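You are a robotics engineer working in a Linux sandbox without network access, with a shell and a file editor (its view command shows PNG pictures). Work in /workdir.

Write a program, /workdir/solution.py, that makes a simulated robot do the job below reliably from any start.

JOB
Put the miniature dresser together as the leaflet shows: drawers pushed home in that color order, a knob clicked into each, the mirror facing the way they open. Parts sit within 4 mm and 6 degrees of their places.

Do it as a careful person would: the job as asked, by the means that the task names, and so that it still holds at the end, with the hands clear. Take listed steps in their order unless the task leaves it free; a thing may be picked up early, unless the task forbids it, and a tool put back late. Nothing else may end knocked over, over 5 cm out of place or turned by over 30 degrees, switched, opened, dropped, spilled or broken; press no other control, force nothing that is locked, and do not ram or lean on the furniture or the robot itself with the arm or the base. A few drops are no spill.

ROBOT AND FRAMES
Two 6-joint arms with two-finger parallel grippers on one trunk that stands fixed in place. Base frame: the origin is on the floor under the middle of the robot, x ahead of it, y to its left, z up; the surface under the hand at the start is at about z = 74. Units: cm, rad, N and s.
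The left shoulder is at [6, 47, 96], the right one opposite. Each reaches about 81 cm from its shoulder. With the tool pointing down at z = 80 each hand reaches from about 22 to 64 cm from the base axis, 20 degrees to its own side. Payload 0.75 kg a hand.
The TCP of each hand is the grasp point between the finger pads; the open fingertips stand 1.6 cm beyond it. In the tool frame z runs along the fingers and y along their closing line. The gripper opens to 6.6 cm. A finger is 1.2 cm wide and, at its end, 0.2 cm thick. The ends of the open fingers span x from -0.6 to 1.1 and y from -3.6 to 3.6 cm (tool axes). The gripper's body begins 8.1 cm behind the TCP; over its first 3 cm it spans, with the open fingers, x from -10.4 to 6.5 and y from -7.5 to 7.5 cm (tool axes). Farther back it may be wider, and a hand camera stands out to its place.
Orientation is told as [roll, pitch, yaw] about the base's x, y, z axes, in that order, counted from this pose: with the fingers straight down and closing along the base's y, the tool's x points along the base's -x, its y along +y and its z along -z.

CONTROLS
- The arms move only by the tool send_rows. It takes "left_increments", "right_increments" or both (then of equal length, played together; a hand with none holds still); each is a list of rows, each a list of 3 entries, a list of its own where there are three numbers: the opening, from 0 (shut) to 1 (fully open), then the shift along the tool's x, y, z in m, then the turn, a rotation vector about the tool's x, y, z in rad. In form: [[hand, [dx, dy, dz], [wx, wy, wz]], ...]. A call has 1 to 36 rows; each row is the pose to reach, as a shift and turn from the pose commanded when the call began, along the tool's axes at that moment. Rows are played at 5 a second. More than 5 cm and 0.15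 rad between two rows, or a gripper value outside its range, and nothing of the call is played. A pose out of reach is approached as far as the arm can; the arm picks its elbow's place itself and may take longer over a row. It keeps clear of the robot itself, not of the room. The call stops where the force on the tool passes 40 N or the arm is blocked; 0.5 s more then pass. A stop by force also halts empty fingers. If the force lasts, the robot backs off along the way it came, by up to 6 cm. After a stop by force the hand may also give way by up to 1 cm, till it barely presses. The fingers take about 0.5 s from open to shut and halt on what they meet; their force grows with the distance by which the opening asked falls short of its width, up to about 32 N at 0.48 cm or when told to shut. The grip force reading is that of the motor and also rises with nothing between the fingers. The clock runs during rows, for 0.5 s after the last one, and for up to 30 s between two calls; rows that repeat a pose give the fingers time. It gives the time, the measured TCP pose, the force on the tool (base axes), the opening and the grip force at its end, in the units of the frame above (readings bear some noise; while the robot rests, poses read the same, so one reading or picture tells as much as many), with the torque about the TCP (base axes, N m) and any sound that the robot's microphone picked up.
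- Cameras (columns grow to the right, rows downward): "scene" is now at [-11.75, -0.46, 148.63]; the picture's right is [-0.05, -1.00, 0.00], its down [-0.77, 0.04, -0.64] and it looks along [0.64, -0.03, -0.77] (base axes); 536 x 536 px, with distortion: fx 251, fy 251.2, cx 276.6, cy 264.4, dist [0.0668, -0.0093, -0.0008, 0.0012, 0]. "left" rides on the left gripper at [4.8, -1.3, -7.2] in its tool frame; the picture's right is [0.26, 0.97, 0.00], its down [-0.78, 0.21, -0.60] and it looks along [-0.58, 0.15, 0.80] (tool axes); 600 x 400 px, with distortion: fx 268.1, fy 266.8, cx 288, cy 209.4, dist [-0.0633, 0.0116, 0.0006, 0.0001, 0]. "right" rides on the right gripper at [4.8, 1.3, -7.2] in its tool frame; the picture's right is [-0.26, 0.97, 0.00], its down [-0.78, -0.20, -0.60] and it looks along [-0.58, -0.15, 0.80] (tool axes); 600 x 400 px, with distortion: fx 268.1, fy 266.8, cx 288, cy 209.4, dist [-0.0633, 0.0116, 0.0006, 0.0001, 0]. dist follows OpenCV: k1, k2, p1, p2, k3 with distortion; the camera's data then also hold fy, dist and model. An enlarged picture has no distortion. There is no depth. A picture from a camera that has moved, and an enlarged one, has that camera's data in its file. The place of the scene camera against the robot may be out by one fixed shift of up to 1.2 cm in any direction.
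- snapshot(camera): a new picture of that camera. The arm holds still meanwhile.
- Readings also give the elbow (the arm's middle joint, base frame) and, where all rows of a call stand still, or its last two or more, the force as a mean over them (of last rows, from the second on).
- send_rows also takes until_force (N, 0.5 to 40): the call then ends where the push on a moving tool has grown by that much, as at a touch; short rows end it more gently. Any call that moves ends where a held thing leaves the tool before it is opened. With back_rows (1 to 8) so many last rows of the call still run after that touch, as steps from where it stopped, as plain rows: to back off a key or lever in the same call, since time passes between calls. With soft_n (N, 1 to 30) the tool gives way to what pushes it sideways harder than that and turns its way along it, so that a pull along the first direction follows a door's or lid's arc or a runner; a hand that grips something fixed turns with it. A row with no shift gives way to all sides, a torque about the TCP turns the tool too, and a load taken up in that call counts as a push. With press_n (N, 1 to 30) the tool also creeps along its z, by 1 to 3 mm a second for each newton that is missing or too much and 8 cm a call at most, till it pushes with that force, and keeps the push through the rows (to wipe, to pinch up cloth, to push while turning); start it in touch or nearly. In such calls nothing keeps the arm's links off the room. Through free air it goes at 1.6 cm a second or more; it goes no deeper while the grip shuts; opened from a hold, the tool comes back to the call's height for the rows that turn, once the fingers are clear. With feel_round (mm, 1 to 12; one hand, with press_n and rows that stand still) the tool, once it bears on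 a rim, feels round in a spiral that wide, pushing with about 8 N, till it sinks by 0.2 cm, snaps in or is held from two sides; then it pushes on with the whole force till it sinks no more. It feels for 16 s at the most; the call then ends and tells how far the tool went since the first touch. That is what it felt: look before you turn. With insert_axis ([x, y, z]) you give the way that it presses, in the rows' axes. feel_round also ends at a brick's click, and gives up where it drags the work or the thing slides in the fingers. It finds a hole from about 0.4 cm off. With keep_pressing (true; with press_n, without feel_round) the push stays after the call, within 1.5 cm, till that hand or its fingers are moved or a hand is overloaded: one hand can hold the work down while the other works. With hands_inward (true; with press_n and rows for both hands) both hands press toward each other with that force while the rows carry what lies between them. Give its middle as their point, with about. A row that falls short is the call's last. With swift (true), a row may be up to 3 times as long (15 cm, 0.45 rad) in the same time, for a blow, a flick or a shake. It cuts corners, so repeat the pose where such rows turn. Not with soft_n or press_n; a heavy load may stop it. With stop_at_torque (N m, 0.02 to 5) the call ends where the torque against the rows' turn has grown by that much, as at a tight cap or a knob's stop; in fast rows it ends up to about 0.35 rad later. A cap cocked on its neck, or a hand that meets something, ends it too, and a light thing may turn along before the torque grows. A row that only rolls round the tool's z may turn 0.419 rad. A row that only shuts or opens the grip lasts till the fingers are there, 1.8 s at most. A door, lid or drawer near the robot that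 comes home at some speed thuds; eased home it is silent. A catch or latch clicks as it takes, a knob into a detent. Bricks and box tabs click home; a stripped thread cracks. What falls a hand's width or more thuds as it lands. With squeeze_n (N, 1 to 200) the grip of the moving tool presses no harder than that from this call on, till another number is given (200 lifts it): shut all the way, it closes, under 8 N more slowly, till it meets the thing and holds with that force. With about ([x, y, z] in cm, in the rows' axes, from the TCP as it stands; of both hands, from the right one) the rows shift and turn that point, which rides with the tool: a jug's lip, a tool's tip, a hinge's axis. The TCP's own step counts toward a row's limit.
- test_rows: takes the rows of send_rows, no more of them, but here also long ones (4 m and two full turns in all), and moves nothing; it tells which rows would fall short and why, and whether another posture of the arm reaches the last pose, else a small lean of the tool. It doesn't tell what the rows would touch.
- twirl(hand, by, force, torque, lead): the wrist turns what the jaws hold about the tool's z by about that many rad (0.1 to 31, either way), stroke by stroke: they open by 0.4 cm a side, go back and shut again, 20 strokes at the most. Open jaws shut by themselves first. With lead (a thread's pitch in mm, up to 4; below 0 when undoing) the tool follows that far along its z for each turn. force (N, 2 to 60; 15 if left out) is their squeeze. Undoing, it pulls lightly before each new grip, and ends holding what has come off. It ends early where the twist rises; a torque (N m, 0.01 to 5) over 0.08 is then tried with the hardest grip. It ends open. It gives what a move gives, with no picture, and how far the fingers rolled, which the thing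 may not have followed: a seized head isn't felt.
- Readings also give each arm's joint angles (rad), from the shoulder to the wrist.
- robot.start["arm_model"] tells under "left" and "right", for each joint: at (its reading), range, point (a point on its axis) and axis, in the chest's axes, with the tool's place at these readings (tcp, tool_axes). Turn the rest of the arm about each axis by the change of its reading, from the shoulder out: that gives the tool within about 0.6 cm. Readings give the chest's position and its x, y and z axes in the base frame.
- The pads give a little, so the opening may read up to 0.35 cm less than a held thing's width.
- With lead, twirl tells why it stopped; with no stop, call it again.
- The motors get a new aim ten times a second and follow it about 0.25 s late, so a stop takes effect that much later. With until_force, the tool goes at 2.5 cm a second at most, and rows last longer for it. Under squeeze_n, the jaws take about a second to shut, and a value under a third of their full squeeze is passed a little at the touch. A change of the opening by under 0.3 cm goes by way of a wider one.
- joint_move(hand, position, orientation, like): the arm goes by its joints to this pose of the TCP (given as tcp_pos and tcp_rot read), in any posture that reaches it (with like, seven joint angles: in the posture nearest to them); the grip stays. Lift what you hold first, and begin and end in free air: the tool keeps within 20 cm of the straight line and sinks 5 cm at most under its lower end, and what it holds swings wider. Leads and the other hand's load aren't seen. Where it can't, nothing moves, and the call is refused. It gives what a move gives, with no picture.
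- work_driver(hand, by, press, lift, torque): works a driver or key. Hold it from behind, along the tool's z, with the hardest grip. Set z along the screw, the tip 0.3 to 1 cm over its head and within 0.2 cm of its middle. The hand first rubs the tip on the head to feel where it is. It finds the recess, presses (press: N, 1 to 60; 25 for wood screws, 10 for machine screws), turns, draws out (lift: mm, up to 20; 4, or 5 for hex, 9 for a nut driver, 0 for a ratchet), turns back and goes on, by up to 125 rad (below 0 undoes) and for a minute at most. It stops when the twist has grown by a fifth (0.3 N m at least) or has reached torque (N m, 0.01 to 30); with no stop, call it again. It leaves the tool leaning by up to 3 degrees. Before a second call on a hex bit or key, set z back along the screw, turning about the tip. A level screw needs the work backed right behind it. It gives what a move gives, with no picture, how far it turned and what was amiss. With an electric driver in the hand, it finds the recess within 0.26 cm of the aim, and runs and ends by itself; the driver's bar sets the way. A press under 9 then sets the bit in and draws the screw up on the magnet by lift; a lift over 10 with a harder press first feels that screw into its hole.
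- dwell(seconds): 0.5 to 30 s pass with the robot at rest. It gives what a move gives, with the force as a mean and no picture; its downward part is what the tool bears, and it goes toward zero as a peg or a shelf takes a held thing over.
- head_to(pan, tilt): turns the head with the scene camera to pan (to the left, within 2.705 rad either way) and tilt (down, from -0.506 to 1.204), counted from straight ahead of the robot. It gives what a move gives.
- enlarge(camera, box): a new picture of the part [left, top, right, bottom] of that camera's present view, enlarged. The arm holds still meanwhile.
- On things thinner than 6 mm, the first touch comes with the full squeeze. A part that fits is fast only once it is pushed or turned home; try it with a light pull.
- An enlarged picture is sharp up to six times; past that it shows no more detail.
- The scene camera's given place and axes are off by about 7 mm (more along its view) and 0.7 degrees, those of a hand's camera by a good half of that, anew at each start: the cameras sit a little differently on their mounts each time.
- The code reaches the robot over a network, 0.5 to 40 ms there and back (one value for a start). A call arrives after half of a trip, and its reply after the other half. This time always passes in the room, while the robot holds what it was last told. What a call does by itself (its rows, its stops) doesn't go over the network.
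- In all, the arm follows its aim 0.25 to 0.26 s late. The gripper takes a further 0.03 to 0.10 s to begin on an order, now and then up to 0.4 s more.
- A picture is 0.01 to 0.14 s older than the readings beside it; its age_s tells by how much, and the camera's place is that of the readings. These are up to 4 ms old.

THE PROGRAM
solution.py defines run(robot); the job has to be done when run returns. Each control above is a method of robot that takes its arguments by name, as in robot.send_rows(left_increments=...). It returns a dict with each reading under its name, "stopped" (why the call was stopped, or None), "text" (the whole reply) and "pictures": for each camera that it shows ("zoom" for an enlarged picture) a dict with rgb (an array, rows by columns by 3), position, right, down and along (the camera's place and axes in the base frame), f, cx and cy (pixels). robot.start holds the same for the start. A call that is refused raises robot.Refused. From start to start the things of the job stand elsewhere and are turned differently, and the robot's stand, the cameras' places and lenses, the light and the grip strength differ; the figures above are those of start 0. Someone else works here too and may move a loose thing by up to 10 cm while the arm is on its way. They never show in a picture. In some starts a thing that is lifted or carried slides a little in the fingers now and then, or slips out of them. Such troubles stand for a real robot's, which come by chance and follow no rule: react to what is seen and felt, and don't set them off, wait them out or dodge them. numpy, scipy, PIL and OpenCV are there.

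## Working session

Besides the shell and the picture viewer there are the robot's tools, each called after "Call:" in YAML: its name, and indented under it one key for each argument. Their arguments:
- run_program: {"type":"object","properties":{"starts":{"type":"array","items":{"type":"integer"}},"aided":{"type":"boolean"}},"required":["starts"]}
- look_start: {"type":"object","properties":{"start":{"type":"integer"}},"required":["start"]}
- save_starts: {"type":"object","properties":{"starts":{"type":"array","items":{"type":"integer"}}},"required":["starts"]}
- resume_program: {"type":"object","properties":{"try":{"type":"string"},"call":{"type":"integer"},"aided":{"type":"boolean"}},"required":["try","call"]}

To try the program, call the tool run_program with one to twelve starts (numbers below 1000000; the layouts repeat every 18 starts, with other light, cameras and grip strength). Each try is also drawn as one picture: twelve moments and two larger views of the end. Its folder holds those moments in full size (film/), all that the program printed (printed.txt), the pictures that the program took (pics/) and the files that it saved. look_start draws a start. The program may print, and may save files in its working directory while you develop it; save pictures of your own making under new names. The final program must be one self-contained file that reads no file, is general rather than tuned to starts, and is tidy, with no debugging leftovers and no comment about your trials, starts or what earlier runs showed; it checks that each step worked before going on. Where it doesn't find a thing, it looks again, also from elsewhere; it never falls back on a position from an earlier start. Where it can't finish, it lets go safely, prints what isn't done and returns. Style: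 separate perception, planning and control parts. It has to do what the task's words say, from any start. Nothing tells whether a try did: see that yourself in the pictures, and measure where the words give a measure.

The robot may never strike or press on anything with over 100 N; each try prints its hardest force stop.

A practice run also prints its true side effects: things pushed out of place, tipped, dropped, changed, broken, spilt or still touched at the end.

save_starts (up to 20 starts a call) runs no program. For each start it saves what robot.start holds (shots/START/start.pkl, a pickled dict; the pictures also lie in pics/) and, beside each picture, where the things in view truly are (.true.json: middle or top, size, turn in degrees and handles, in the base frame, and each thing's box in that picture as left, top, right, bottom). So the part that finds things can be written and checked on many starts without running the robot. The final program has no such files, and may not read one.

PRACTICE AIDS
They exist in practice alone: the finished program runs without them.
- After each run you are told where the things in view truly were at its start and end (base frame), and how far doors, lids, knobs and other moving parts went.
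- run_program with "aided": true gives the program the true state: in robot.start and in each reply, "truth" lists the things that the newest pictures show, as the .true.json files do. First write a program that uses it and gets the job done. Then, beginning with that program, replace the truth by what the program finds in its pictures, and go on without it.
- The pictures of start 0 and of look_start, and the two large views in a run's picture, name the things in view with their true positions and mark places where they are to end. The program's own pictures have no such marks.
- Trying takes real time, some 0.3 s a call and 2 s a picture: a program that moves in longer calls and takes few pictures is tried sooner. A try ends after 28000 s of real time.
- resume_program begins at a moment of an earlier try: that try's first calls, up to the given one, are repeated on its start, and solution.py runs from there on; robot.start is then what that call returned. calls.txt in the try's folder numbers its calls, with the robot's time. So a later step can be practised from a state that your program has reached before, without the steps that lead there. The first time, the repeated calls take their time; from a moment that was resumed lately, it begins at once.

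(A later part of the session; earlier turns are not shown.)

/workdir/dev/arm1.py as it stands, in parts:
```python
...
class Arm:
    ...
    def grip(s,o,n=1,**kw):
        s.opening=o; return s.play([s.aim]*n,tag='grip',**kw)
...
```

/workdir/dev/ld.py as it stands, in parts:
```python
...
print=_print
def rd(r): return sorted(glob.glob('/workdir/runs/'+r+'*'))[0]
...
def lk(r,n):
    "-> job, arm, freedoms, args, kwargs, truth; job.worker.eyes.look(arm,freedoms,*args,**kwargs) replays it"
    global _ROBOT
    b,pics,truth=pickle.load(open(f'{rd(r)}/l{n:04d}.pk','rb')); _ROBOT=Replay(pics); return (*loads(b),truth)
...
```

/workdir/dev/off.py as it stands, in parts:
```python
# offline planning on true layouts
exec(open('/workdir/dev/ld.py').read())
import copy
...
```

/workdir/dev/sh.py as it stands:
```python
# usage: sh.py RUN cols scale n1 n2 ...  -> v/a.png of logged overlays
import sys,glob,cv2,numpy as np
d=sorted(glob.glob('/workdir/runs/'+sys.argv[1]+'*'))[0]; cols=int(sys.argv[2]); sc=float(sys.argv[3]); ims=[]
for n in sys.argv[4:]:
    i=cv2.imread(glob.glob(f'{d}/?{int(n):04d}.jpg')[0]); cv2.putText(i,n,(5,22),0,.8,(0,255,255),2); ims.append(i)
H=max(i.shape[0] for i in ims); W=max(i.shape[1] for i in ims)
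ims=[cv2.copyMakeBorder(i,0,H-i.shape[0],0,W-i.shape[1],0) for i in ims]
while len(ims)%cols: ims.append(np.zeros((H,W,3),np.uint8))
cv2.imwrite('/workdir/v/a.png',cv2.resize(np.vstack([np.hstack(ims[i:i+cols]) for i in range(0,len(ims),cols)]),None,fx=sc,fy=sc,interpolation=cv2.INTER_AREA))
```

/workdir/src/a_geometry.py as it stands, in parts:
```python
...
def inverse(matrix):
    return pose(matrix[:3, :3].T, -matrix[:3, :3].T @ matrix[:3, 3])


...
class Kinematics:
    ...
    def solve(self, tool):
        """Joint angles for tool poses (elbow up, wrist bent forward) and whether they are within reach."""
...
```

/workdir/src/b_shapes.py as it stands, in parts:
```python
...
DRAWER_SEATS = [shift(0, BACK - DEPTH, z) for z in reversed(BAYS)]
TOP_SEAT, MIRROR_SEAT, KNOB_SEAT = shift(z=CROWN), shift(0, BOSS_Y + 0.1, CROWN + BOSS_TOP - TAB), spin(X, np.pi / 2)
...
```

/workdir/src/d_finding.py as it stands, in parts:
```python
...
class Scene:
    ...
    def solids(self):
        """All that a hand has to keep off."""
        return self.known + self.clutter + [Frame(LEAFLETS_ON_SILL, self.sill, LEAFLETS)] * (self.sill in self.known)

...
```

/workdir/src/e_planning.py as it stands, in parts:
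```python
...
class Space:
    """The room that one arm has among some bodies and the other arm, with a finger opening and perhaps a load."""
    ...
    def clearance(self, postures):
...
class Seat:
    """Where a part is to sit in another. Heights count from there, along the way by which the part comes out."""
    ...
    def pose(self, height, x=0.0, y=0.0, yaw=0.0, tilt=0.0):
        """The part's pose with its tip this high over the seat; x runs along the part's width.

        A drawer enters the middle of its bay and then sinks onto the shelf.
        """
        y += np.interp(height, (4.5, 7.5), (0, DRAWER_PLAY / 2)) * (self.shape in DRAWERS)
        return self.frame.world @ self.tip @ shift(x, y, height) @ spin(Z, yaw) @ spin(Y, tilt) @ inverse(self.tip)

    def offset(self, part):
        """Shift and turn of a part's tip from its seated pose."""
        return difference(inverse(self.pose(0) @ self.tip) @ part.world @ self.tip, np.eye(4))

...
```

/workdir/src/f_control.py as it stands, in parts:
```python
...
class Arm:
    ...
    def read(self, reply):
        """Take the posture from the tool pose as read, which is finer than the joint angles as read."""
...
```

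```bash
cd /workdir; python dev/sh.py 025_start25 1 0.9 578 584 596; sed -n 1,443p src/c_vision.py
```

```text
# ======================================================================================
# Perception: fitting shapes to pictures
# ======================================================================================

class Frame:
    """A node in the tree of poses. It may carry a shape, and may be uncertain."""

    def __init__(self, local, parent=None, shape=None, name=None):
        self.local, self.parent, self.shape = np.array(local, float), parent, shape
        self.name = name or (shape.name if shape else "")

    @property
    def world(self):
        return self.local if self.parent is None else self.parent.world @ self.local

    def put(self, world):
        self.local = trued(world if self.parent is None else inverse(self.parent.world) @ world)

    def attach(self, parent):
        world = self.world
        self.parent = parent
        self.put(world)

    def under(self, other):
        return self is other or (self.parent is not None and self.parent.under(other))

    @property
    def middle(self):
        return apply(self.world, self.shape.centre) if self.shape else self.world[:3, 3]


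class Obstacles:
    """The boxes of some bodies, for measuring distances (which are cut off at FAR)."""

    FAR = 8.0

    def __init__(self, bodies):
        worlds = np.array([body.world for body in bodies for _ in body.shape.boxes]).reshape(-1, 4, 4)
        boxes = np.array([box for body in bodies for box in body.shape.boxes]).reshape(-1, 2, 3)
        self.axes, self.halves = worlds[:, :3, :3], (boxes[:, 1] - boxes[:, 0]) / 2
        self.centres = worlds[:, :3, 3] + np.einsum("bij,bj->bi", self.axes, boxes.mean(1))
        self.spans = np.einsum("bij,bj->bi", np.abs(self.axes), self.halves) + self.FAR

    def distance(self, points):
        flat = points.reshape(-1, 3)
        nearest, low, high = np.full(len(flat), self.FAR), flat.min(0), flat.max(0)
        for k in np.flatnonzero(((self.centres + self.spans > low) & (self.centres - self.spans < high)).all(1)):
            x, y, z = np.abs(self.axes[k].T @ (flat - self.centres[k]).T) - self.halves[k][:, None]
            outside = np.sqrt(np.maximum(x, 0) ** 2 + np.maximum(y, 0) ** 2 + np.maximum(z, 0) ** 2)
            nearest = np.minimum(nearest, outside + np.minimum(np.maximum(np.maximum(x, y), z), 0))
        return nearest.reshape(points.shape[:-1])


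class Freedom:
    """How far a frame may be off: standard deviations along and about given axes (cm, degrees), or a covariance."""

    def __init__(self, node, shifts=0.0, turns=0.0, axes=None, pivot=None, covariance=None):
        self.node, self.prior = node, node.local.copy()
        axes = np.eye(3) if axes is None else axes[:3, :3]
        self.basis = inverse(node.world) @ pose(axes, node.middle if pivot is None else pivot)
        if covariance is None:
            self.root = np.diag(np.r_[np.broadcast_to(shifts, 3), np.radians(np.broadcast_to(turns, 3))])
        else:
            self.root = np.linalg.cholesky(covariance)
        self.value = np.zeros(6)

    def widened(self, factor, turned=0.0):
        """A wider freedom, which starts from a turn of so many deviations about its loosest axis."""
        wider = copy.copy(self)
        wider.root = factor * self.root
        wider.set(turned * np.eye(6)[3 + np.diag(self.root)[3:].argmax()])
        return wider

    def set(self, value):
        self.value = value
        step = self.root @ value
        self.node.local = trued(self.prior @ self.basis @ pose(turn(step[3:]), step[:3]) @ inverse(self.basis))

    def motion(self, points):
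        """How points riding on the frame move with each of the six values: (n, 6, 3)."""
        here = self.node.world @ self.basis
        axes = (here[:3, :3] @ turn(-self.root[3:] @ self.value)).T
        out = np.empty((len(points), 6, 3))
        out[:, :3] = axes
        out[:, 3:] = np.cross(axes[None], (points - here[:3, 3])[:, None])
        return self.root.T @ out


class View:
    """A picture without distortion, and the camera frame that it was taken from."""

    def __init__(self, picture, camera, palette=None):
        self.camera, self.palette = camera, palette
        self.f, self.centre = float(picture["f"]), np.array([picture["cx"], picture["cy"]], float) - 0.5
        rgb = np.asarray(picture["rgb"])
        self.size = np.array(rgb.shape[1::-1])
        if picture.get("dist") is not None:
            lens = np.array([[self.f, 0, self.centre[0]], [0, picture.get("fy", self.f), self.centre[1]], [0, 0, 1]])
            ideal = lens.copy()
            ideal[1, 1] = self.f
            maps = cv2.initUndistortRectifyMap(lens, np.asarray(picture["dist"], float), None, ideal, rgb.shape[1::-1], cv2.CV_32FC1)
            rgb = cv2.remap(rgb, *maps, cv2.INTER_LINEAR, borderMode=cv2.BORDER_REPLICATE)
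        self.image = cv2.GaussianBlur(rgb.astype(np.float32), (0, 0), 0.7)
        self.maps = {}

    def project(self, points):
        local = apply(inverse(self.camera.world), points)
        depth = np.maximum(local[..., 2], 0.5)
        return local[..., :2] / depth[..., None] * self.f + self.centre, local[..., 2]

    def rays(self, pixels):
        pixels = np.atleast_2d(pixels)
        return unit(np.c_[(pixels - self.centre) / self.f, np.ones(len(pixels))]) @ self.camera.world[:3, :3].T

    def on_level(self, pixels, height):
        eye, rays = self.camera.world[:3, 3], self.rays(pixels)
        return eye + rays * ((height - eye[2]) / np.minimum(rays[:, 2], -1e-3))[:, None]

    def inside(self, pixels, margin=3):
        return ((pixels > margin) & (pixels < self.size - 1 - margin)).all(-1)

    def sample(self, pixels):
        flat = np.asarray(pixels, np.float32).reshape(len(pixels), -1, 2)
        out = cv2.remap(self.image, flat, None, cv2.INTER_LINEAR, borderMode=cv2.BORDER_REPLICATE)
        return out.reshape(np.shape(pixels)[:-1] + (3,))

    def small(self, stride):
        if stride not in self.maps:
            width, height = self.size // stride
            self.maps[stride] = cv2.resize(self.image[:height * stride, :width * stride], (width, height), interpolation=cv2.INTER_AREA)
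        return self.maps[stride]

    def edge_map(self, stride, bearing):
        """Coarse map of the edges whose normal points along one of eight bearings."""
        if (stride, "edge", 0) not in self.maps:
            image = self.small(stride)
            level = cv2.blur(image.mean(2), (3, 3))[..., None] + 12
            layers = np.dstack([image / 1.0, unit(image + 6).astype(np.float32)])
            gain = np.dstack([1 / level] * 3 + [np.full_like(level, 2.0)] * 3)
            gx, gy = (np.dstack([cv2.Sobel(layers[..., k:k + 3], cv2.CV_32F, a, b) for k in (0, 3)]) * gain / 4 for a, b in ((1, 0), (0, 1)))
            xx, yy, xy = (gx * gx).sum(2), (gy * gy).sum(2), (gx * gy).sum(2)
            size = np.sqrt(xx + yy)
            strength = size ** 2 / (size ** 2 + 0.25 ** 2)
            for k in range(8):
                angle = k * np.pi / 4
                aligned = ((xx - yy) * math.cos(angle) + 2 * xy * math.sin(angle)) / (xx + yy + 1e-9)
                self.maps[stride, "edge", k] = cv2.GaussianBlur(strength * np.maximum(aligned, 0) ** 2, (0, 0), 0.7)
        return self.maps[stride, "edge", bearing]

    def material_map(self, stride, material):
        if (stride, material) not in self.maps:
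            self.maps[stride, material] = self.palette.likeness(self.small(stride), material).astype(np.float32)
        return self.maps[stride, material]


def cast(eye, rays, bodies):
    """First hit of each ray: distance, index of the body (-1 for none), material and surface normal."""
    count = len(rays)
    distance, owner = np.full(count, 1e4), np.full(count, -1)
    material, normal = np.zeros(count, int), np.zeros((count, 3))

    def near(start, ways, centre, radius):
        to_centre = centre - start
        along = ways @ to_centre
        return np.flatnonzero((to_centre @ to_centre - along * along < radius * radius) & (along > -radius))

    for index, body in enumerate(bodies):
        world, shape = body.world, body.shape
        chosen = near(eye, rays, apply(world, shape.centre), shape.radius)
        if not len(chosen):
            continue
        start, ways = (eye - world[:3, 3]) @ world[:3, :3], rays[chosen] @ world[:3, :3]
        for piece in shape.pieces:
            some = near(start, ways, piece.centre, piece.radius)
            if not len(some):
                continue
            slope = ways[some] @ piece.normals.T
            crossing = (piece.offsets - piece.normals @ start) / np.where(slope == 0, 1e-12, slope)
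            entries = np.where(slope < 0, crossing, -1e9)
            face, entry = entries.argmax(1), entries.max(1)
            hit = (entry < np.where(slope >= 0, crossing, 1e9).min(1)) & (entry > 0) & (entry < distance[chosen[some]])
            ids = chosen[some[hit]]
            distance[ids], owner[ids], material[ids] = entry[hit], index, piece.material
            normal[ids] = piece.normals[face[hit]] @ world[:3, :3].T
    return distance, owner, material, normal


def lit(colours):
    """How much can be told from pixels of these colours: little where they are nearly black."""
    return np.clip((colours.max(-1) - 12) / 16, 0.2, 1)


class Outline:
    """The edges of one body that a view should show, as short strokes with the materials on their sides."""

    def __init__(self, view, body, scenery, budget=220, margin=4):
        self.view, self.body = view, body
        world, eye = body.world, view.camera.world[:3, 3]
        start, end, normal_a, normal_b, smooth = body.shape.edges
        to_eye = apply(inverse(world), eye) - start
        front_a, front_b = (to_eye * normal_a).sum(1) > 0, (to_eye * normal_b).sum(1) > 0
        ids = np.flatnonzero(np.where(smooth, front_a != front_b, front_a | front_b))
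        (a, depth_a), (b, depth_b) = view.project(apply(world, start[ids])), view.project(apply(world, end[ids]))
        length = np.minimum(np.linalg.norm(b - a, axis=1), 2000) * (np.minimum(depth_a, depth_b) > 1)
        spacing = float(np.clip(length.sum() / (3 * budget), 7, 22))
        counts = np.where(length > 1, np.ceil(length / spacing), 0).astype(int)
        edge = np.repeat(np.arange(len(ids)), counts)
        share = (np.arange(len(edge)) - np.repeat(np.cumsum(counts) - counts, counts) + 0.5) / counts[edge]
        self.edge, self.share = ids[edge], share
        self.points = start[self.edge] + share[:, None] * (end - start)[self.edge]
        self.pixels = view.project(apply(world, self.points))[0]
        self.across = unit((b - a)[edge][:, ::-1] * (1, -1))
        self.length = (length / np.maximum(counts, 1))[edge]
        self.weight = np.minimum(self.length / 8, 1)
        self.sides = np.zeros((len(edge), 2), int)
        self.own = np.zeros((len(edge), 2), bool)
        self.keep(view.inside(self.pixels, margin))
        if len(self.edge):
            self.sort_out([body] + [other for other in scenery if other is not body], eye)

    def keep(self, mask):
        for name in ("edge", "share", "points", "pixels", "across", "length", "weight", "sides", "own"):
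            setattr(self, name, getattr(self, name)[mask])

    def sort_out(self, bodies, eye):
        """Drop hidden strokes and those with the same surface on both sides."""
        count = len(self.edge)
        pixels = np.vstack([self.pixels, self.pixels - 1.5 * self.across, self.pixels + 1.5 * self.across])
        rays = self.view.rays(pixels)
        distance, owner, material, normal = (np.reshape(v, (3, count) + v.shape[1:]) for v in cast(eye, rays, bodies))
        spots = eye + rays.reshape(3, count, 3) * distance[..., None]
        reach = np.linalg.norm(apply(self.body.world, self.points) - eye, axis=1)
        step = np.abs(((spots[2] - spots[1]) * normal[1]).sum(1))
        contrast = np.select([material[1] != material[2], (normal[1] * normal[2]).sum(1) < 0.88, step > 0.2], [1.0, 0.6, 0.4], 0.0)
        self.weight, self.sides, self.own = self.weight * contrast, material[1:].T, owner[1:].T == 0
        robot_sides = int(self.body.shape.paints == (ROBOT,))
        self.keep((distance[0] > reach - 0.06) & self.own.any(1) & (contrast > 0) & ((self.sides == ROBOT).sum(1) == robot_sides))

    def measure(self, reach):
        """Find the edges in the picture within reach (pixels) across each stroke."""
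        steps = np.arange(-reach - 4, reach + 5)
        along = self.across[:, ::-1] * (1, -1) * np.minimum(self.length, 14)[:, None]
        grid = (self.pixels[:, None, None] + along[:, None, None] * np.linspace(-0.4, 0.4, 5)[None, :, None, None]
                + self.across[:, None, None] * steps[None, None, :, None])
        profile = self.view.sample(grid).mean(1)
        slope = profile[:, 2:] - profile[:, :-2]
        size = np.linalg.norm(slope, axis=2)
        left, middle, right = size[:, 2:-4], size[:, 3:-3], size[:, 4:-2]
        before, after = profile[:, 2:-6], profile[:, 6:-2]
        level = (before + after).mean(2) / 2 + 12
        self.lit = lit(profile[:, reach:reach + 9].max(1))
        tint = np.linalg.norm(unit(before + 6) - unit(after + 6), axis=2)
        contrast = middle / level + 1.5 * tint
        strength = np.where((middle >= left) & (middle > right) & (middle > 1.5), contrast / (contrast + 0.15), 0)
        if self.view.palette is not None:
            for side, colours in enumerate((before, after)):
                likeness = self.view.palette.likeness(colours, self.sides[:, side, None], 2.5)
                floor = np.where(self.own[:, side], 0.15, 0.5)[:, None]
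                strength = strength * (floor + (1 - floor) * likeness)
        best = np.argsort(-strength, axis=1)[:, :max(3, min(10, reach // 2))]
        rows = np.arange(len(best))[:, None]
        bend = np.minimum((left - 2 * middle + right)[rows, best], -1e-6)
        self.found = best - reach + np.clip(0.5 * (left - right)[rows, best] / bend, -0.5, 0.5)
        self.strength = strength[rows, best]

    def flow(self, freedoms):
        """Pixel motion of each stroke with each value of the freedoms: (n, 6 per freedom, 2)."""
        points, camera = apply(self.body.world, self.points), self.view.camera.world
        local = apply(inverse(camera), points)
        out = np.zeros((len(points), 6 * len(freedoms), 2))
        for k, freedom in enumerate(freedoms):
            sign = int(self.body.under(freedom.node)) - int(self.view.camera.under(freedom.node))
            if sign:
                motion = freedom.motion(points) @ camera[:3, :3] * sign
                out[:, 6 * k:6 * k + 6] = (motion[..., :2] - motion[..., 2:] * (local[:, :2] / local[:, 2:])[:, None]) \
                    * (self.view.f / local[:, 2])[:, None, None]
        return out


def sweep(outlines, reach, stride, count=1):
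    """The best pixel shifts, within reach, of outlines in one view: a list of (score, shift)."""
    view, span = outlines[0].view, int(reach / stride) + 1
    total, weight_sum = np.zeros((2 * span + 1, 2 * span + 1), np.float32), 0.0
    padded = {}

    def window(key, pixel):
        if key not in padded:
            layer = view.edge_map(stride, key[1]) if isinstance(key, tuple) else view.material_map(stride, key)
            padded[key] = np.pad(layer, span + 8, constant_values=0.2)
        column, row = (np.floor((pixel + 0.5) / stride).astype(int) + 8)
        return padded[key][row:row + 2 * span + 1, column:column + 2 * span + 1]

    for o in outlines:
        bearings = np.rint(np.arctan2(o.across[:, 1], o.across[:, 0]) * 8 / np.pi).astype(int) % 8
        for pixel, across, weight, sides, own, bearing in zip(o.pixels, o.across, o.weight, o.sides, o.own, bearings):
            layer = window(("edge", bearing), pixel)
            if view.palette is not None:
                for material, mine, way in zip(sides, own, (-1, 1)):
                    offset = across * way * (1 + 0.8 * stride)
                    if mine and material != HOLE:
                        layer = layer + 0.5 * window(material, pixel + offset) / own.sum()
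                        if sides[0] != sides[1]:
                            layer = layer - 0.3 * window(material, pixel - offset) / own.sum()
            total += weight * layer
            weight_sum += weight
    total /= weight_sum
    rows, columns = np.nonzero(total == cv2.dilate(total, np.ones((5, 5), np.uint8)))
    shifts = (np.c_[columns, rows] - span) * stride
    scores = total[rows, columns] - 0.06 * (shifts ** 2).sum(1) / reach ** 2
    return [(float(scores[k]), shifts[k]) for k in np.argsort(-scores)[:count]]


class Fit:
    """Moves the free frames till the outlines of the given bodies lie on the edges in the views."""

    def __init__(self, views, bodies, freedoms, scenery):
        self.views, self.bodies, self.freedoms, self.scenery = views, bodies, freedoms, scenery
        self.outlines, self.covariance = [], np.eye(6 * len(freedoms))

    @property
    def values(self):
        return np.concatenate([freedom.value for freedom in self.freedoms])

    def set(self, values):
        for freedom, value in zip(self.freedoms, values.reshape(-1, 6)):
            freedom.set(value)

    def linearise(self, reach, redraw=True):
        if redraw:
            outlines = (Outline(view, body, self.scenery) for view in self.views for body in self.bodies)
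            self.outlines = [outline for outline in outlines if len(outline.edge) > 3]
        for outline in self.outlines:
            outline.pixels = outline.view.project(apply(outline.body.world, outline.points))[0]
            outline.measure(reach)
        if not self.outlines:
            return False
        self.slopes = np.vstack([np.einsum("ndk,nk->nd", o.flow(self.freedoms), o.across) for o in self.outlines])
        self.found, self.strength, self.weight = (np.concatenate([getattr(o, name) for o in self.outlines])
                                                  for name in ("found", "strength", "weight"))
        return True

    def support(self, steps, blur):
        """How well each edge found suits its stroke after each of these steps: (steps, strokes, edges)."""
        miss = self.found - (steps @ self.slopes.T)[..., None]
        return self.strength * np.exp(-0.5 * np.minimum((miss / blur) ** 2, 50)), miss

    def climb(self, steps, blurs):
        """Expectation and maximisation from each starting step, with ever sharper matching."""
        start = self.values
        for blur in blurs:
            support, miss = self.support(steps, blur)
            support = support ** 2
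            total = support.sum(2)
            pull = (support * miss).sum(2) / (total + 1e-9)
            weight = 0.3 * self.weight * total / (total + 0.04) / blur ** 2
            information = np.einsum("hn,ni,nj->hij", weight, self.slopes, self.slopes, optimize=True) + np.eye(len(start))
            steps = steps + np.linalg.solve(information, ((weight * pull) @ self.slopes - start - steps)[..., None])[..., 0]
        scores = self.support(steps, blurs[-1])[0].max(2) @ self.weight - 0.5 * ((start + steps) ** 2).sum(1)
        best = scores.argmax()
        self.covariance, self.score = np.linalg.inv(information[best]), scores[best]
        return steps[best]

    def search(self, reach, random, tries=1500):
        """One round that tries many steps of up to about reach pixels."""
        if not self.linearise(reach):
            return
        grip = (self.slopes.T * self.weight) @ self.slopes / self.weight.sum()
        spread = np.linalg.inv(np.eye(len(grip)) + grip * (4.0 / reach) ** 2)
        steps = random.standard_normal((tries, len(grip))) @ np.linalg.cholesky(spread).T * random.uniform(0.2, 1.3, (tries, 1))
        blur, grid = max(1.5, reach / 7), np.arange(-reach - 1, reach + 2)
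        table = (self.strength[:, None] * np.exp(-0.5 * ((self.found[:, None] - grid[:, None]) / blur) ** 2)).max(2)
        table[:, [0, -1]] = 0
        cells = np.clip(np.rint(steps @ self.slopes.T).astype(int) + reach + 1, 0, len(grid) - 1)
        scores = table[np.arange(len(table)), cells] @ self.weight - 0.5 * ((self.values + steps) ** 2).sum(1)
        starts = np.vstack([0 * steps[:1], steps[np.argsort(-scores)[:9]]])
        self.set(self.values + self.climb(starts, np.geomspace(blur * 1.3, 1.1, 7)))

    def polish(self, redraw=True):
        if self.linearise(4, redraw):
            self.set(self.values + self.climb(np.zeros((1, 6 * len(self.freedoms))), (1.5, 1.2, 1.0, 0.8, 0.8)))
        return self

    def slide(self, outlines, pixel_shift):
        """Take the likeliest step that moves these outlines by so many pixels."""
        flow = np.concatenate([o.flow(self.freedoms) for o in outlines])
        grip = np.einsum("nik,njk->ij", flow, flow) / len(flow) / 4
        pull = flow.mean(0) @ pixel_shift / 4
        self.set(self.values + np.linalg.solve(grip + np.eye(len(grip)), pull))

    def locate(self, view, reach, stride=3, count=3, reaches=(14, 7)):
        """Sweep one view for the bodies, fit from each likely place and keep the best fit."""
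        outlines = [o for o in (Outline(view, body, self.scenery, 120) for body in self.bodies) if len(o.edge) > 3]
        start, best = self.values, None
        peaks = sweep(outlines, reach, stride, count) if outlines else []
        for score, pixel_shift in peaks:
            if score > 0.75 * peaks[0][0]:
                self.set(start)
                self.slide(outlines, pixel_shift)
                quality = self.run(reaches).match()[0] - 0.003 * (self.values ** 2).sum()
                if best is None or quality > best[0]:
                    best = (quality, self.values, self.outlines, self.covariance)
        if best is not None:
            self.set(best[1])
            self.outlines, self.covariance = best[2:]
        return self

    def solve(self):
        """Fit with as wide a search as the freedoms call for."""
        if self.linearise(4):
            spread = np.percentile(np.linalg.norm(self.slopes, axis=1), 75)
            reach = int(np.clip(2.5 * spread, 5, 26))
            if spread > 12:
                self.locate(self.views[0], 3 * spread, int(np.clip(spread / 5, 3, 8)), 4, (26, 12, 6))
            else:
                self.run((reach, reach // 2) if reach > 9 else (reach,))
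        return self

    def restart(self, count, reaches):
        """Fit from several starting points that the freedoms allow, and keep the best fit."""
        random, results = np.random.default_rng(0), []
        for k in range(count):
            self.set(random.standard_normal(len(self.values)) * (k > 0))
            results.append((self.run(reaches).match()[0] - 0.003 * (self.values ** 2).sum(), self.values))
        self.set(max(results, key=lambda result: result[0])[1])
        return self.run(())

    def run(self, reaches=(16, 8)):
        random = np.random.default_rng(0)
        for reach in reaches:
            self.search(reach, random)
        return self.polish()

    def match(self, body=None, view=None):
        """The share of the expected edges that are seen in place, and how many strokes were looked for."""
        seen = total = 0.0
        for o in self.outlines:
            if body in (None, o.body) and view in (None, o.view):
                miss = o.found - ((o.view.project(apply(o.body.world, o.points))[0] - o.pixels) * o.across).sum(1)[:, None]
                seen += (np.minimum(o.strength / 0.5, 1) * np.exp(-0.5 * (miss / 1.2) ** 2)).max(1) @ (o.weight * o.lit)
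                total += o.weight @ o.lit
        return seen / max(total, 1e-6), total
```

View /workdir/v/a.png

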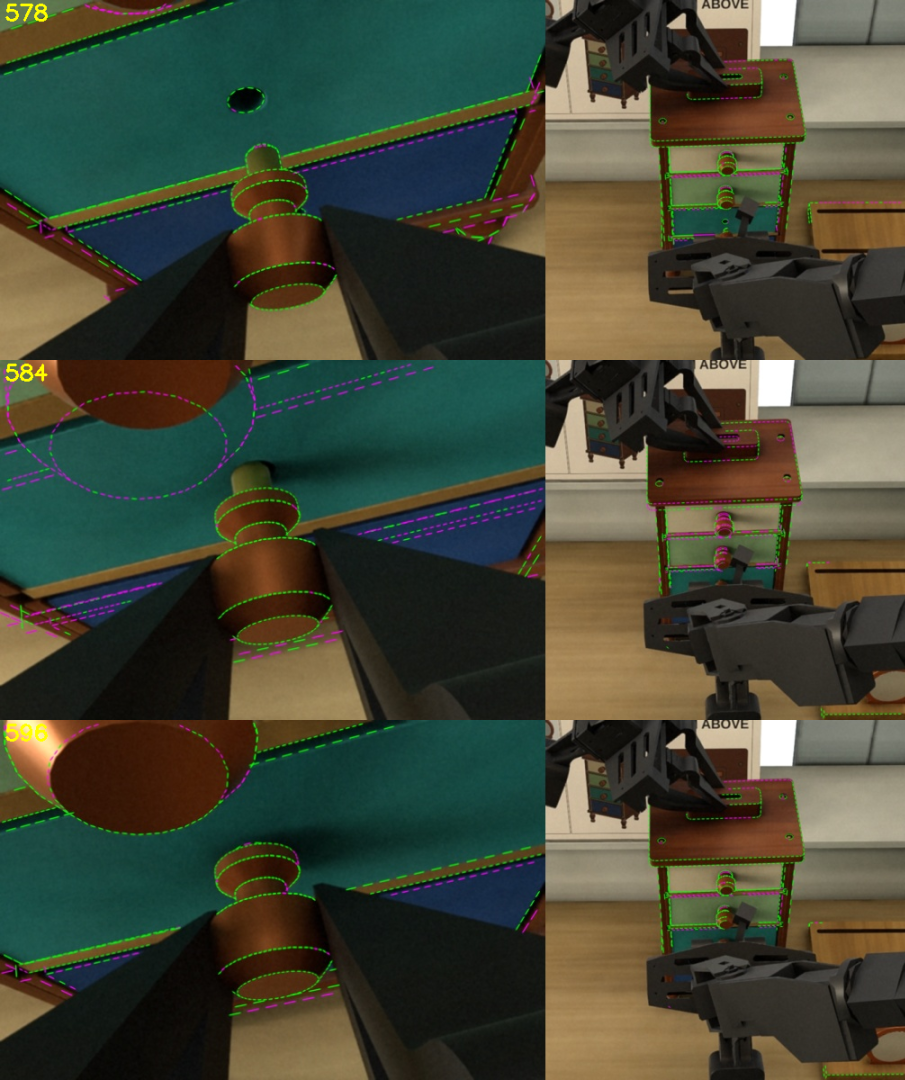

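```bash
cd /workdir; cat > dev/t47.py <<'E'
exec(open('/workdir/dev/ld.py').read())
import re
for r in ['025_start25','025_start26','025_start30','025_start21']:
    for f in sorted(glob.glob(rd(r)+'/l*.pk')):
        n=int(f[-7:-3]); job,arm,fr,a,k,truth=lk(r,n); W=job.worker; S=job.scene
        if arm.held is None or len(fr)<2: continue
        p=arm.held
        if p in S.drawers: seat=Seat(S.carcass,DRAWER_SEATS[S.drawers.index(p)],p.shape)
        elif p is S.top: seat=Seat(S.carcass,TOP_SEAT,p.shape)
        elif p is S.mirror: seat=Seat(S.carcass,MIRROR_SEAT,p.shape)
        else: continue
        h=seat.offset(p)[2]
        if not seat.depth<h<seat.depth+1.2: continue
        hs=np.array([seat.depth,8,7,6.2,5.6,5,4]) if p in S.drawers else np.array([seat.depth,0])
        q=arm.model.solve(np.array([seat.pose(x) for x in hs])@inverse(p.local))[0]
        print(r,n,p.name,'w%.1f'%arm.width,Space(arm.model,[b for b in S.solids() if b is not p],arm.grip.opening).clearance(q))
E
python dev/t47.py
```

```text
025_start25 231 top w2.3 [1.98 1.3 ]
025_start25 262 cream w4.0 [3.8  3.8  3.8  3.8  3.8  3.58 2.58]
025_start25 316 green w0.3 [ 3.8   2.56  1.56  0.76  0.16 -0.21 -0.21]
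025_start25 367 teal w0.3 [ 3.8   2.73  1.73  0.93  0.33 -0.18 -0.18]
025_start25 406 blue w0.3 [ 1.98  0.26 -0.74 -1.54 -2.14 -2.74 -2.85]
025_start25 449 blue w0.3 [ 3.8   2.85  1.85  1.05  0.45 -0.15 -0.72]
025_start26 252 top w2.3 [1.96 1.28]
025_start26 278 cream w4.0 [3.8  3.8  3.8  3.8  3.8  3.47 2.47]
025_start26 312 green w4.0 [2.51 2.84 2.81 2.74 2.69 2.68 2.82]
025_start26 349 teal w0.3 [ 3.8   3.2   2.2   1.4   0.8   0.2  -0.29]
025_start26 411 blue w0.3 [ 3.8   2.79  1.79  0.99  0.39 -0.21 -0.81]
025_start30 263 top w2.3 [2.12 1.43]
025_start30 290 cream w4.0 [3.8  3.8  3.8  3.8  3.8  3.65 2.65]
025_start30 293 cream w4.0 [3.8  3.8  3.8  3.8  3.8  3.66 2.66]
025_start30 330 green w0.3 [ 3.8   3.63  2.63  1.83  1.23  0.63 -0.23]
025_start30 368 teal w0.3 [3.8  2.68 2.16 1.83 1.67 1.07 0.07]
025_start30 410 blue w0.3 [ 3.8   2.78  1.78  0.98  0.38 -0.22 -0.78]
025_start30 627 mirror w0.7 [3.8 3.8]
025_start21 217 top w2.3 [1.75 1.11]
025_start21 244 cream w4.0 [3.8  3.8  3.8  3.8  3.8  3.26 2.26]
025_start21 285 green w0.3 [ 3.8   3.19  2.19  1.39  0.79  0.2  -0.21]
```

```bash
cd /workdir; for r in 024_start1 024_start2 025_start21 025_start25 025_start26 025_start30; do echo $r; awk '/plan (cream|green|teal|blue) .*last=True/{p=$0; f=1} f&&/fingers \(0,\)/{w=$NF} f&&/seen/{print substr(p,9,125), "w="w, $0; f=0}' runs/$r/trace.txt | sed 's/last=True//; s/  */ /g'; done
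```

```text
024_start1
cream left from [53. 12. 83.] along [ 0.17 -0.03 -0.98] to [35. -3. 94.] along [0.99 0.01 0.17] cam [ 0. -1. 0.] 2 w=4.19 seen [ 0.1 -0.31 11.71 -1.03 -0.01 -0.28]
green left from [34. 26. 84.] along [-0.49 -0.07 -0.87] to [35. -2. 90.] along [ 0.87 -0.49 -0. ] cam [-0.49 -0.87 w=3.99 seen [ 0.01 -0.07 11.69 0.09 0.09 -0.43]
teal left from [33. 28. 80.] along [ 0.46 0.62 -0.64] to [39. 2. 87.] along [ 0.64 0.02 -0.77] cam [-0.77 -0.02 w=0.33 seen [-0.02 -0.06 11.76 0.77 0.26 0.23]
blue left from [40. 15. 79.] along [ 0.59 0.4 -0.71] to [39. 2. 82.] along [ 0.71 0.02 -0.71] cam [-0.71 -0.02 w=0.33 seen [ 0.06 0.02 11.67 0.45 0.49 -0.09]
024_start2
green right from [30. -2. 84.] along [-0.08 0.15 -0.98] to [ 29. -15. 84.] along [-0.09 -0.15 -0.98] cam [-0.53 - w=0.38 seen [ 0.08 0.09 10.99 0.28 0.15 0.03]
cream left from [29. 32. 84.] along [-0.08 0.15 -0.99] to [34. 1. 94.] along [ 0.99 -0.16 -0. ] cam [-0.16 -0.99 w=3.98 seen [-0.1 0.08 11.71 0.36 -0. -0.2 ]
green right from [ 33. -12. 80.] along [-0.69 0.44 -0.57] to [38. 5. 92.] along [ 0.57 0.01 -0.82] cam [-0.82 - w=0.30 seen [-0.03 0.08 11.71 -0.08 -0.12 -0.8 ]
teal right from [ 26. -41. 110.] along [-0. -0.03 -1. ] to [39. -5. 87.] along [ 0.64 -0. -0.77] cam [-0.77 0 w=0.30 seen [-0.07 0.92 11.26 8.26 -0.07 -1.39]
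blue left from [34. 16. 79.] along [ 0.35 0.62 -0.71] to [39. 6. 82.] along [ 0.71 -0.01 -0.71] cam [-0.71 0.01 w=0.30 seen [-0.1 -0.11 11.68 0.28 0.05 -0.43]
025_start21
cream right from [ 43. -12. 80.] along [ 0.82 0.01 -0.57] to [38. 7. 80.] along [-0.01 0.82 -0.57] cam [-0.01 w=1.55 seen [ 0.05 0.21 2.95 -0.5 0.45 -0.92]
cream left from [33. 9. 84.] along [-0.17 0. -0.99] to [35. -7. 95.] along [ 0.99 -0.16 -0. ] cam [-0.16 -0.99 w=3.99 seen [-0.04 0. 12.01 0.92 -0.18 -0.04]
green left from [57. 14. 80.] along [ 0.76 0.12 -0.64] to [38. -3. 91.] along [ 0.64 0.01 -0.77] cam [0.77 0.01 0 w=0.31 seen [-0.04 -0.07 11.89 2.07 0.91 -0.65]
025_start25
teal left from [50. 13. 84.] along [ 0.19 -0.29 -0.94] to [27. 14. 84.] along [-0.02 0.34 -0.94] cam [-0.07 0.94 w=0.38 seen [ 0.07 0.14 10.34 0.23 0.04 -0.24]
cream left from [29. 31. 84.] along [-0.17 0.01 -0.99] to [34. -1. 95.] along [ 0.98 -0.18 -0. ] cam [-0.18 -0.98 w=3.97 seen [ 0.11 -0.13 11.76 -0.82 -0.65 0.33]
green left from [47. 28. 79.] along [ 0.05 0.71 -0.71] to [39. 4. 92.] along [ 0.71 -0. -0.71] cam [-0.71 0. w=0.32 seen [ 0.03 -0.03 11.7 -0.41 -0.39 -0.3 ]
teal right from [23. 2. 79.] along [-0.39 0.59 -0.71] to [39. -7. 87.] along [ 0.71 0.02 -0.71] cam [-0.71 -0.02 w=0.32 seen [ 0.12 -0.01 11.47 0.34 -0.25 -0.06]
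blue left from [32. 18. 79.] along [ 0.21 0.68 -0.7 ] to [39. -7. 82.] along [ 0.71 0.02 -0.71] cam [-0.71 -0.02 w=0.32 seen [-0.21 0.64 11.28 11.27 0.65 -0.01]
blue left from [33. 19. 79.] along [-0.63 -0.32 -0.71] to [40. -7. 82.] along [ 0.7 0.05 -0.71] cam [-0.71 -0.05 w=0.32 seen [-0.02 -0.18 11.85 -0.69 0.28 -0. ]
025_start26
cream left from [49. 22. 84.] along [ 0.16 -0.07 -0.98] to [34. -2. 95.] along [ 0.99 -0.17 -0. ] cam [ 0.17 0.99 w=3.98 seen [ 0.03 -0.21 11.93 -1.51 0.11 -0.72]
green left from [35. 31. 84.] along [-0.5 0.01 -0.87] to [34. -1. 90.] along [ 0.87 -0.49 -0. ] cam [-0.49 -0.87 w=3.98 seen [ 0.17 -0.17 11.86 -0.25 -0.44 -0.02]
teal left from [42. 33. 80.] along [ 0.01 0.77 -0.64] to [38. -7. 87.] along [ 0.64 0.01 -0.77] cam [0.77 0.01 0. w=0.31 seen [-0.04 -0.36 11.72 1.22 0.4 -0.62]
blue left from [38. 15. 79.] along [ 0.56 0.43 -0.71] to [39. 3. 82.] along [ 0.71 -0.02 -0.71] cam [-0.71 0.02 w=0.31 seen [ 0.06 -0.12 11.76 0.35 0.21 -0.32]
025_start30
blue left from [38. 7. 84.] along [-0. -0. -1.] to [30. 18. 84.] along [ 0. 0. -1.] cam [0.04 1. 0. ] 0.3s w=1.56 seen [ 0.23 -0.09 2.87 -0.28 0.29 -0.06]
cream left from [55. 18. 84.] along [ 0.01 -0.17 -0.98] to [34. 4. 95.] along [ 0.98 -0.18 -0. ] cam [-0.18 -0.98 w=3.98 seen [-0.06 -0.14 11.78 -1.97 0.53 0.33]
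green left from [42. 34. 80.] along [ 0.8 -0.17 -0.57] to [38. -2. 92.] along [ 0.57 0. -0.82] cam [-0.82 -0. w=0.31 seen [-0.01 0.04 11.65 0.25 -0.07 -0.11]
teal left from [57. 24. 80.] along [ 0.86 0.11 -0.5 ] to [38. 8. 87.] along [ 0.5 0.02 -0.87] cam [-0.87 -0.03 w=0.31 seen [-0.1 0.04 11.55 0.79 -0.35 0.11]
blue left from [33. 24. 79.] along [-0.7 0.03 -0.71] to [39. 7. 82.] along [ 0.71 0.04 -0.71] cam [-0.71 -0.04 w=0.31 seen [ 0. -0.09 11.84 -0.46 0.35 -0.13]
```

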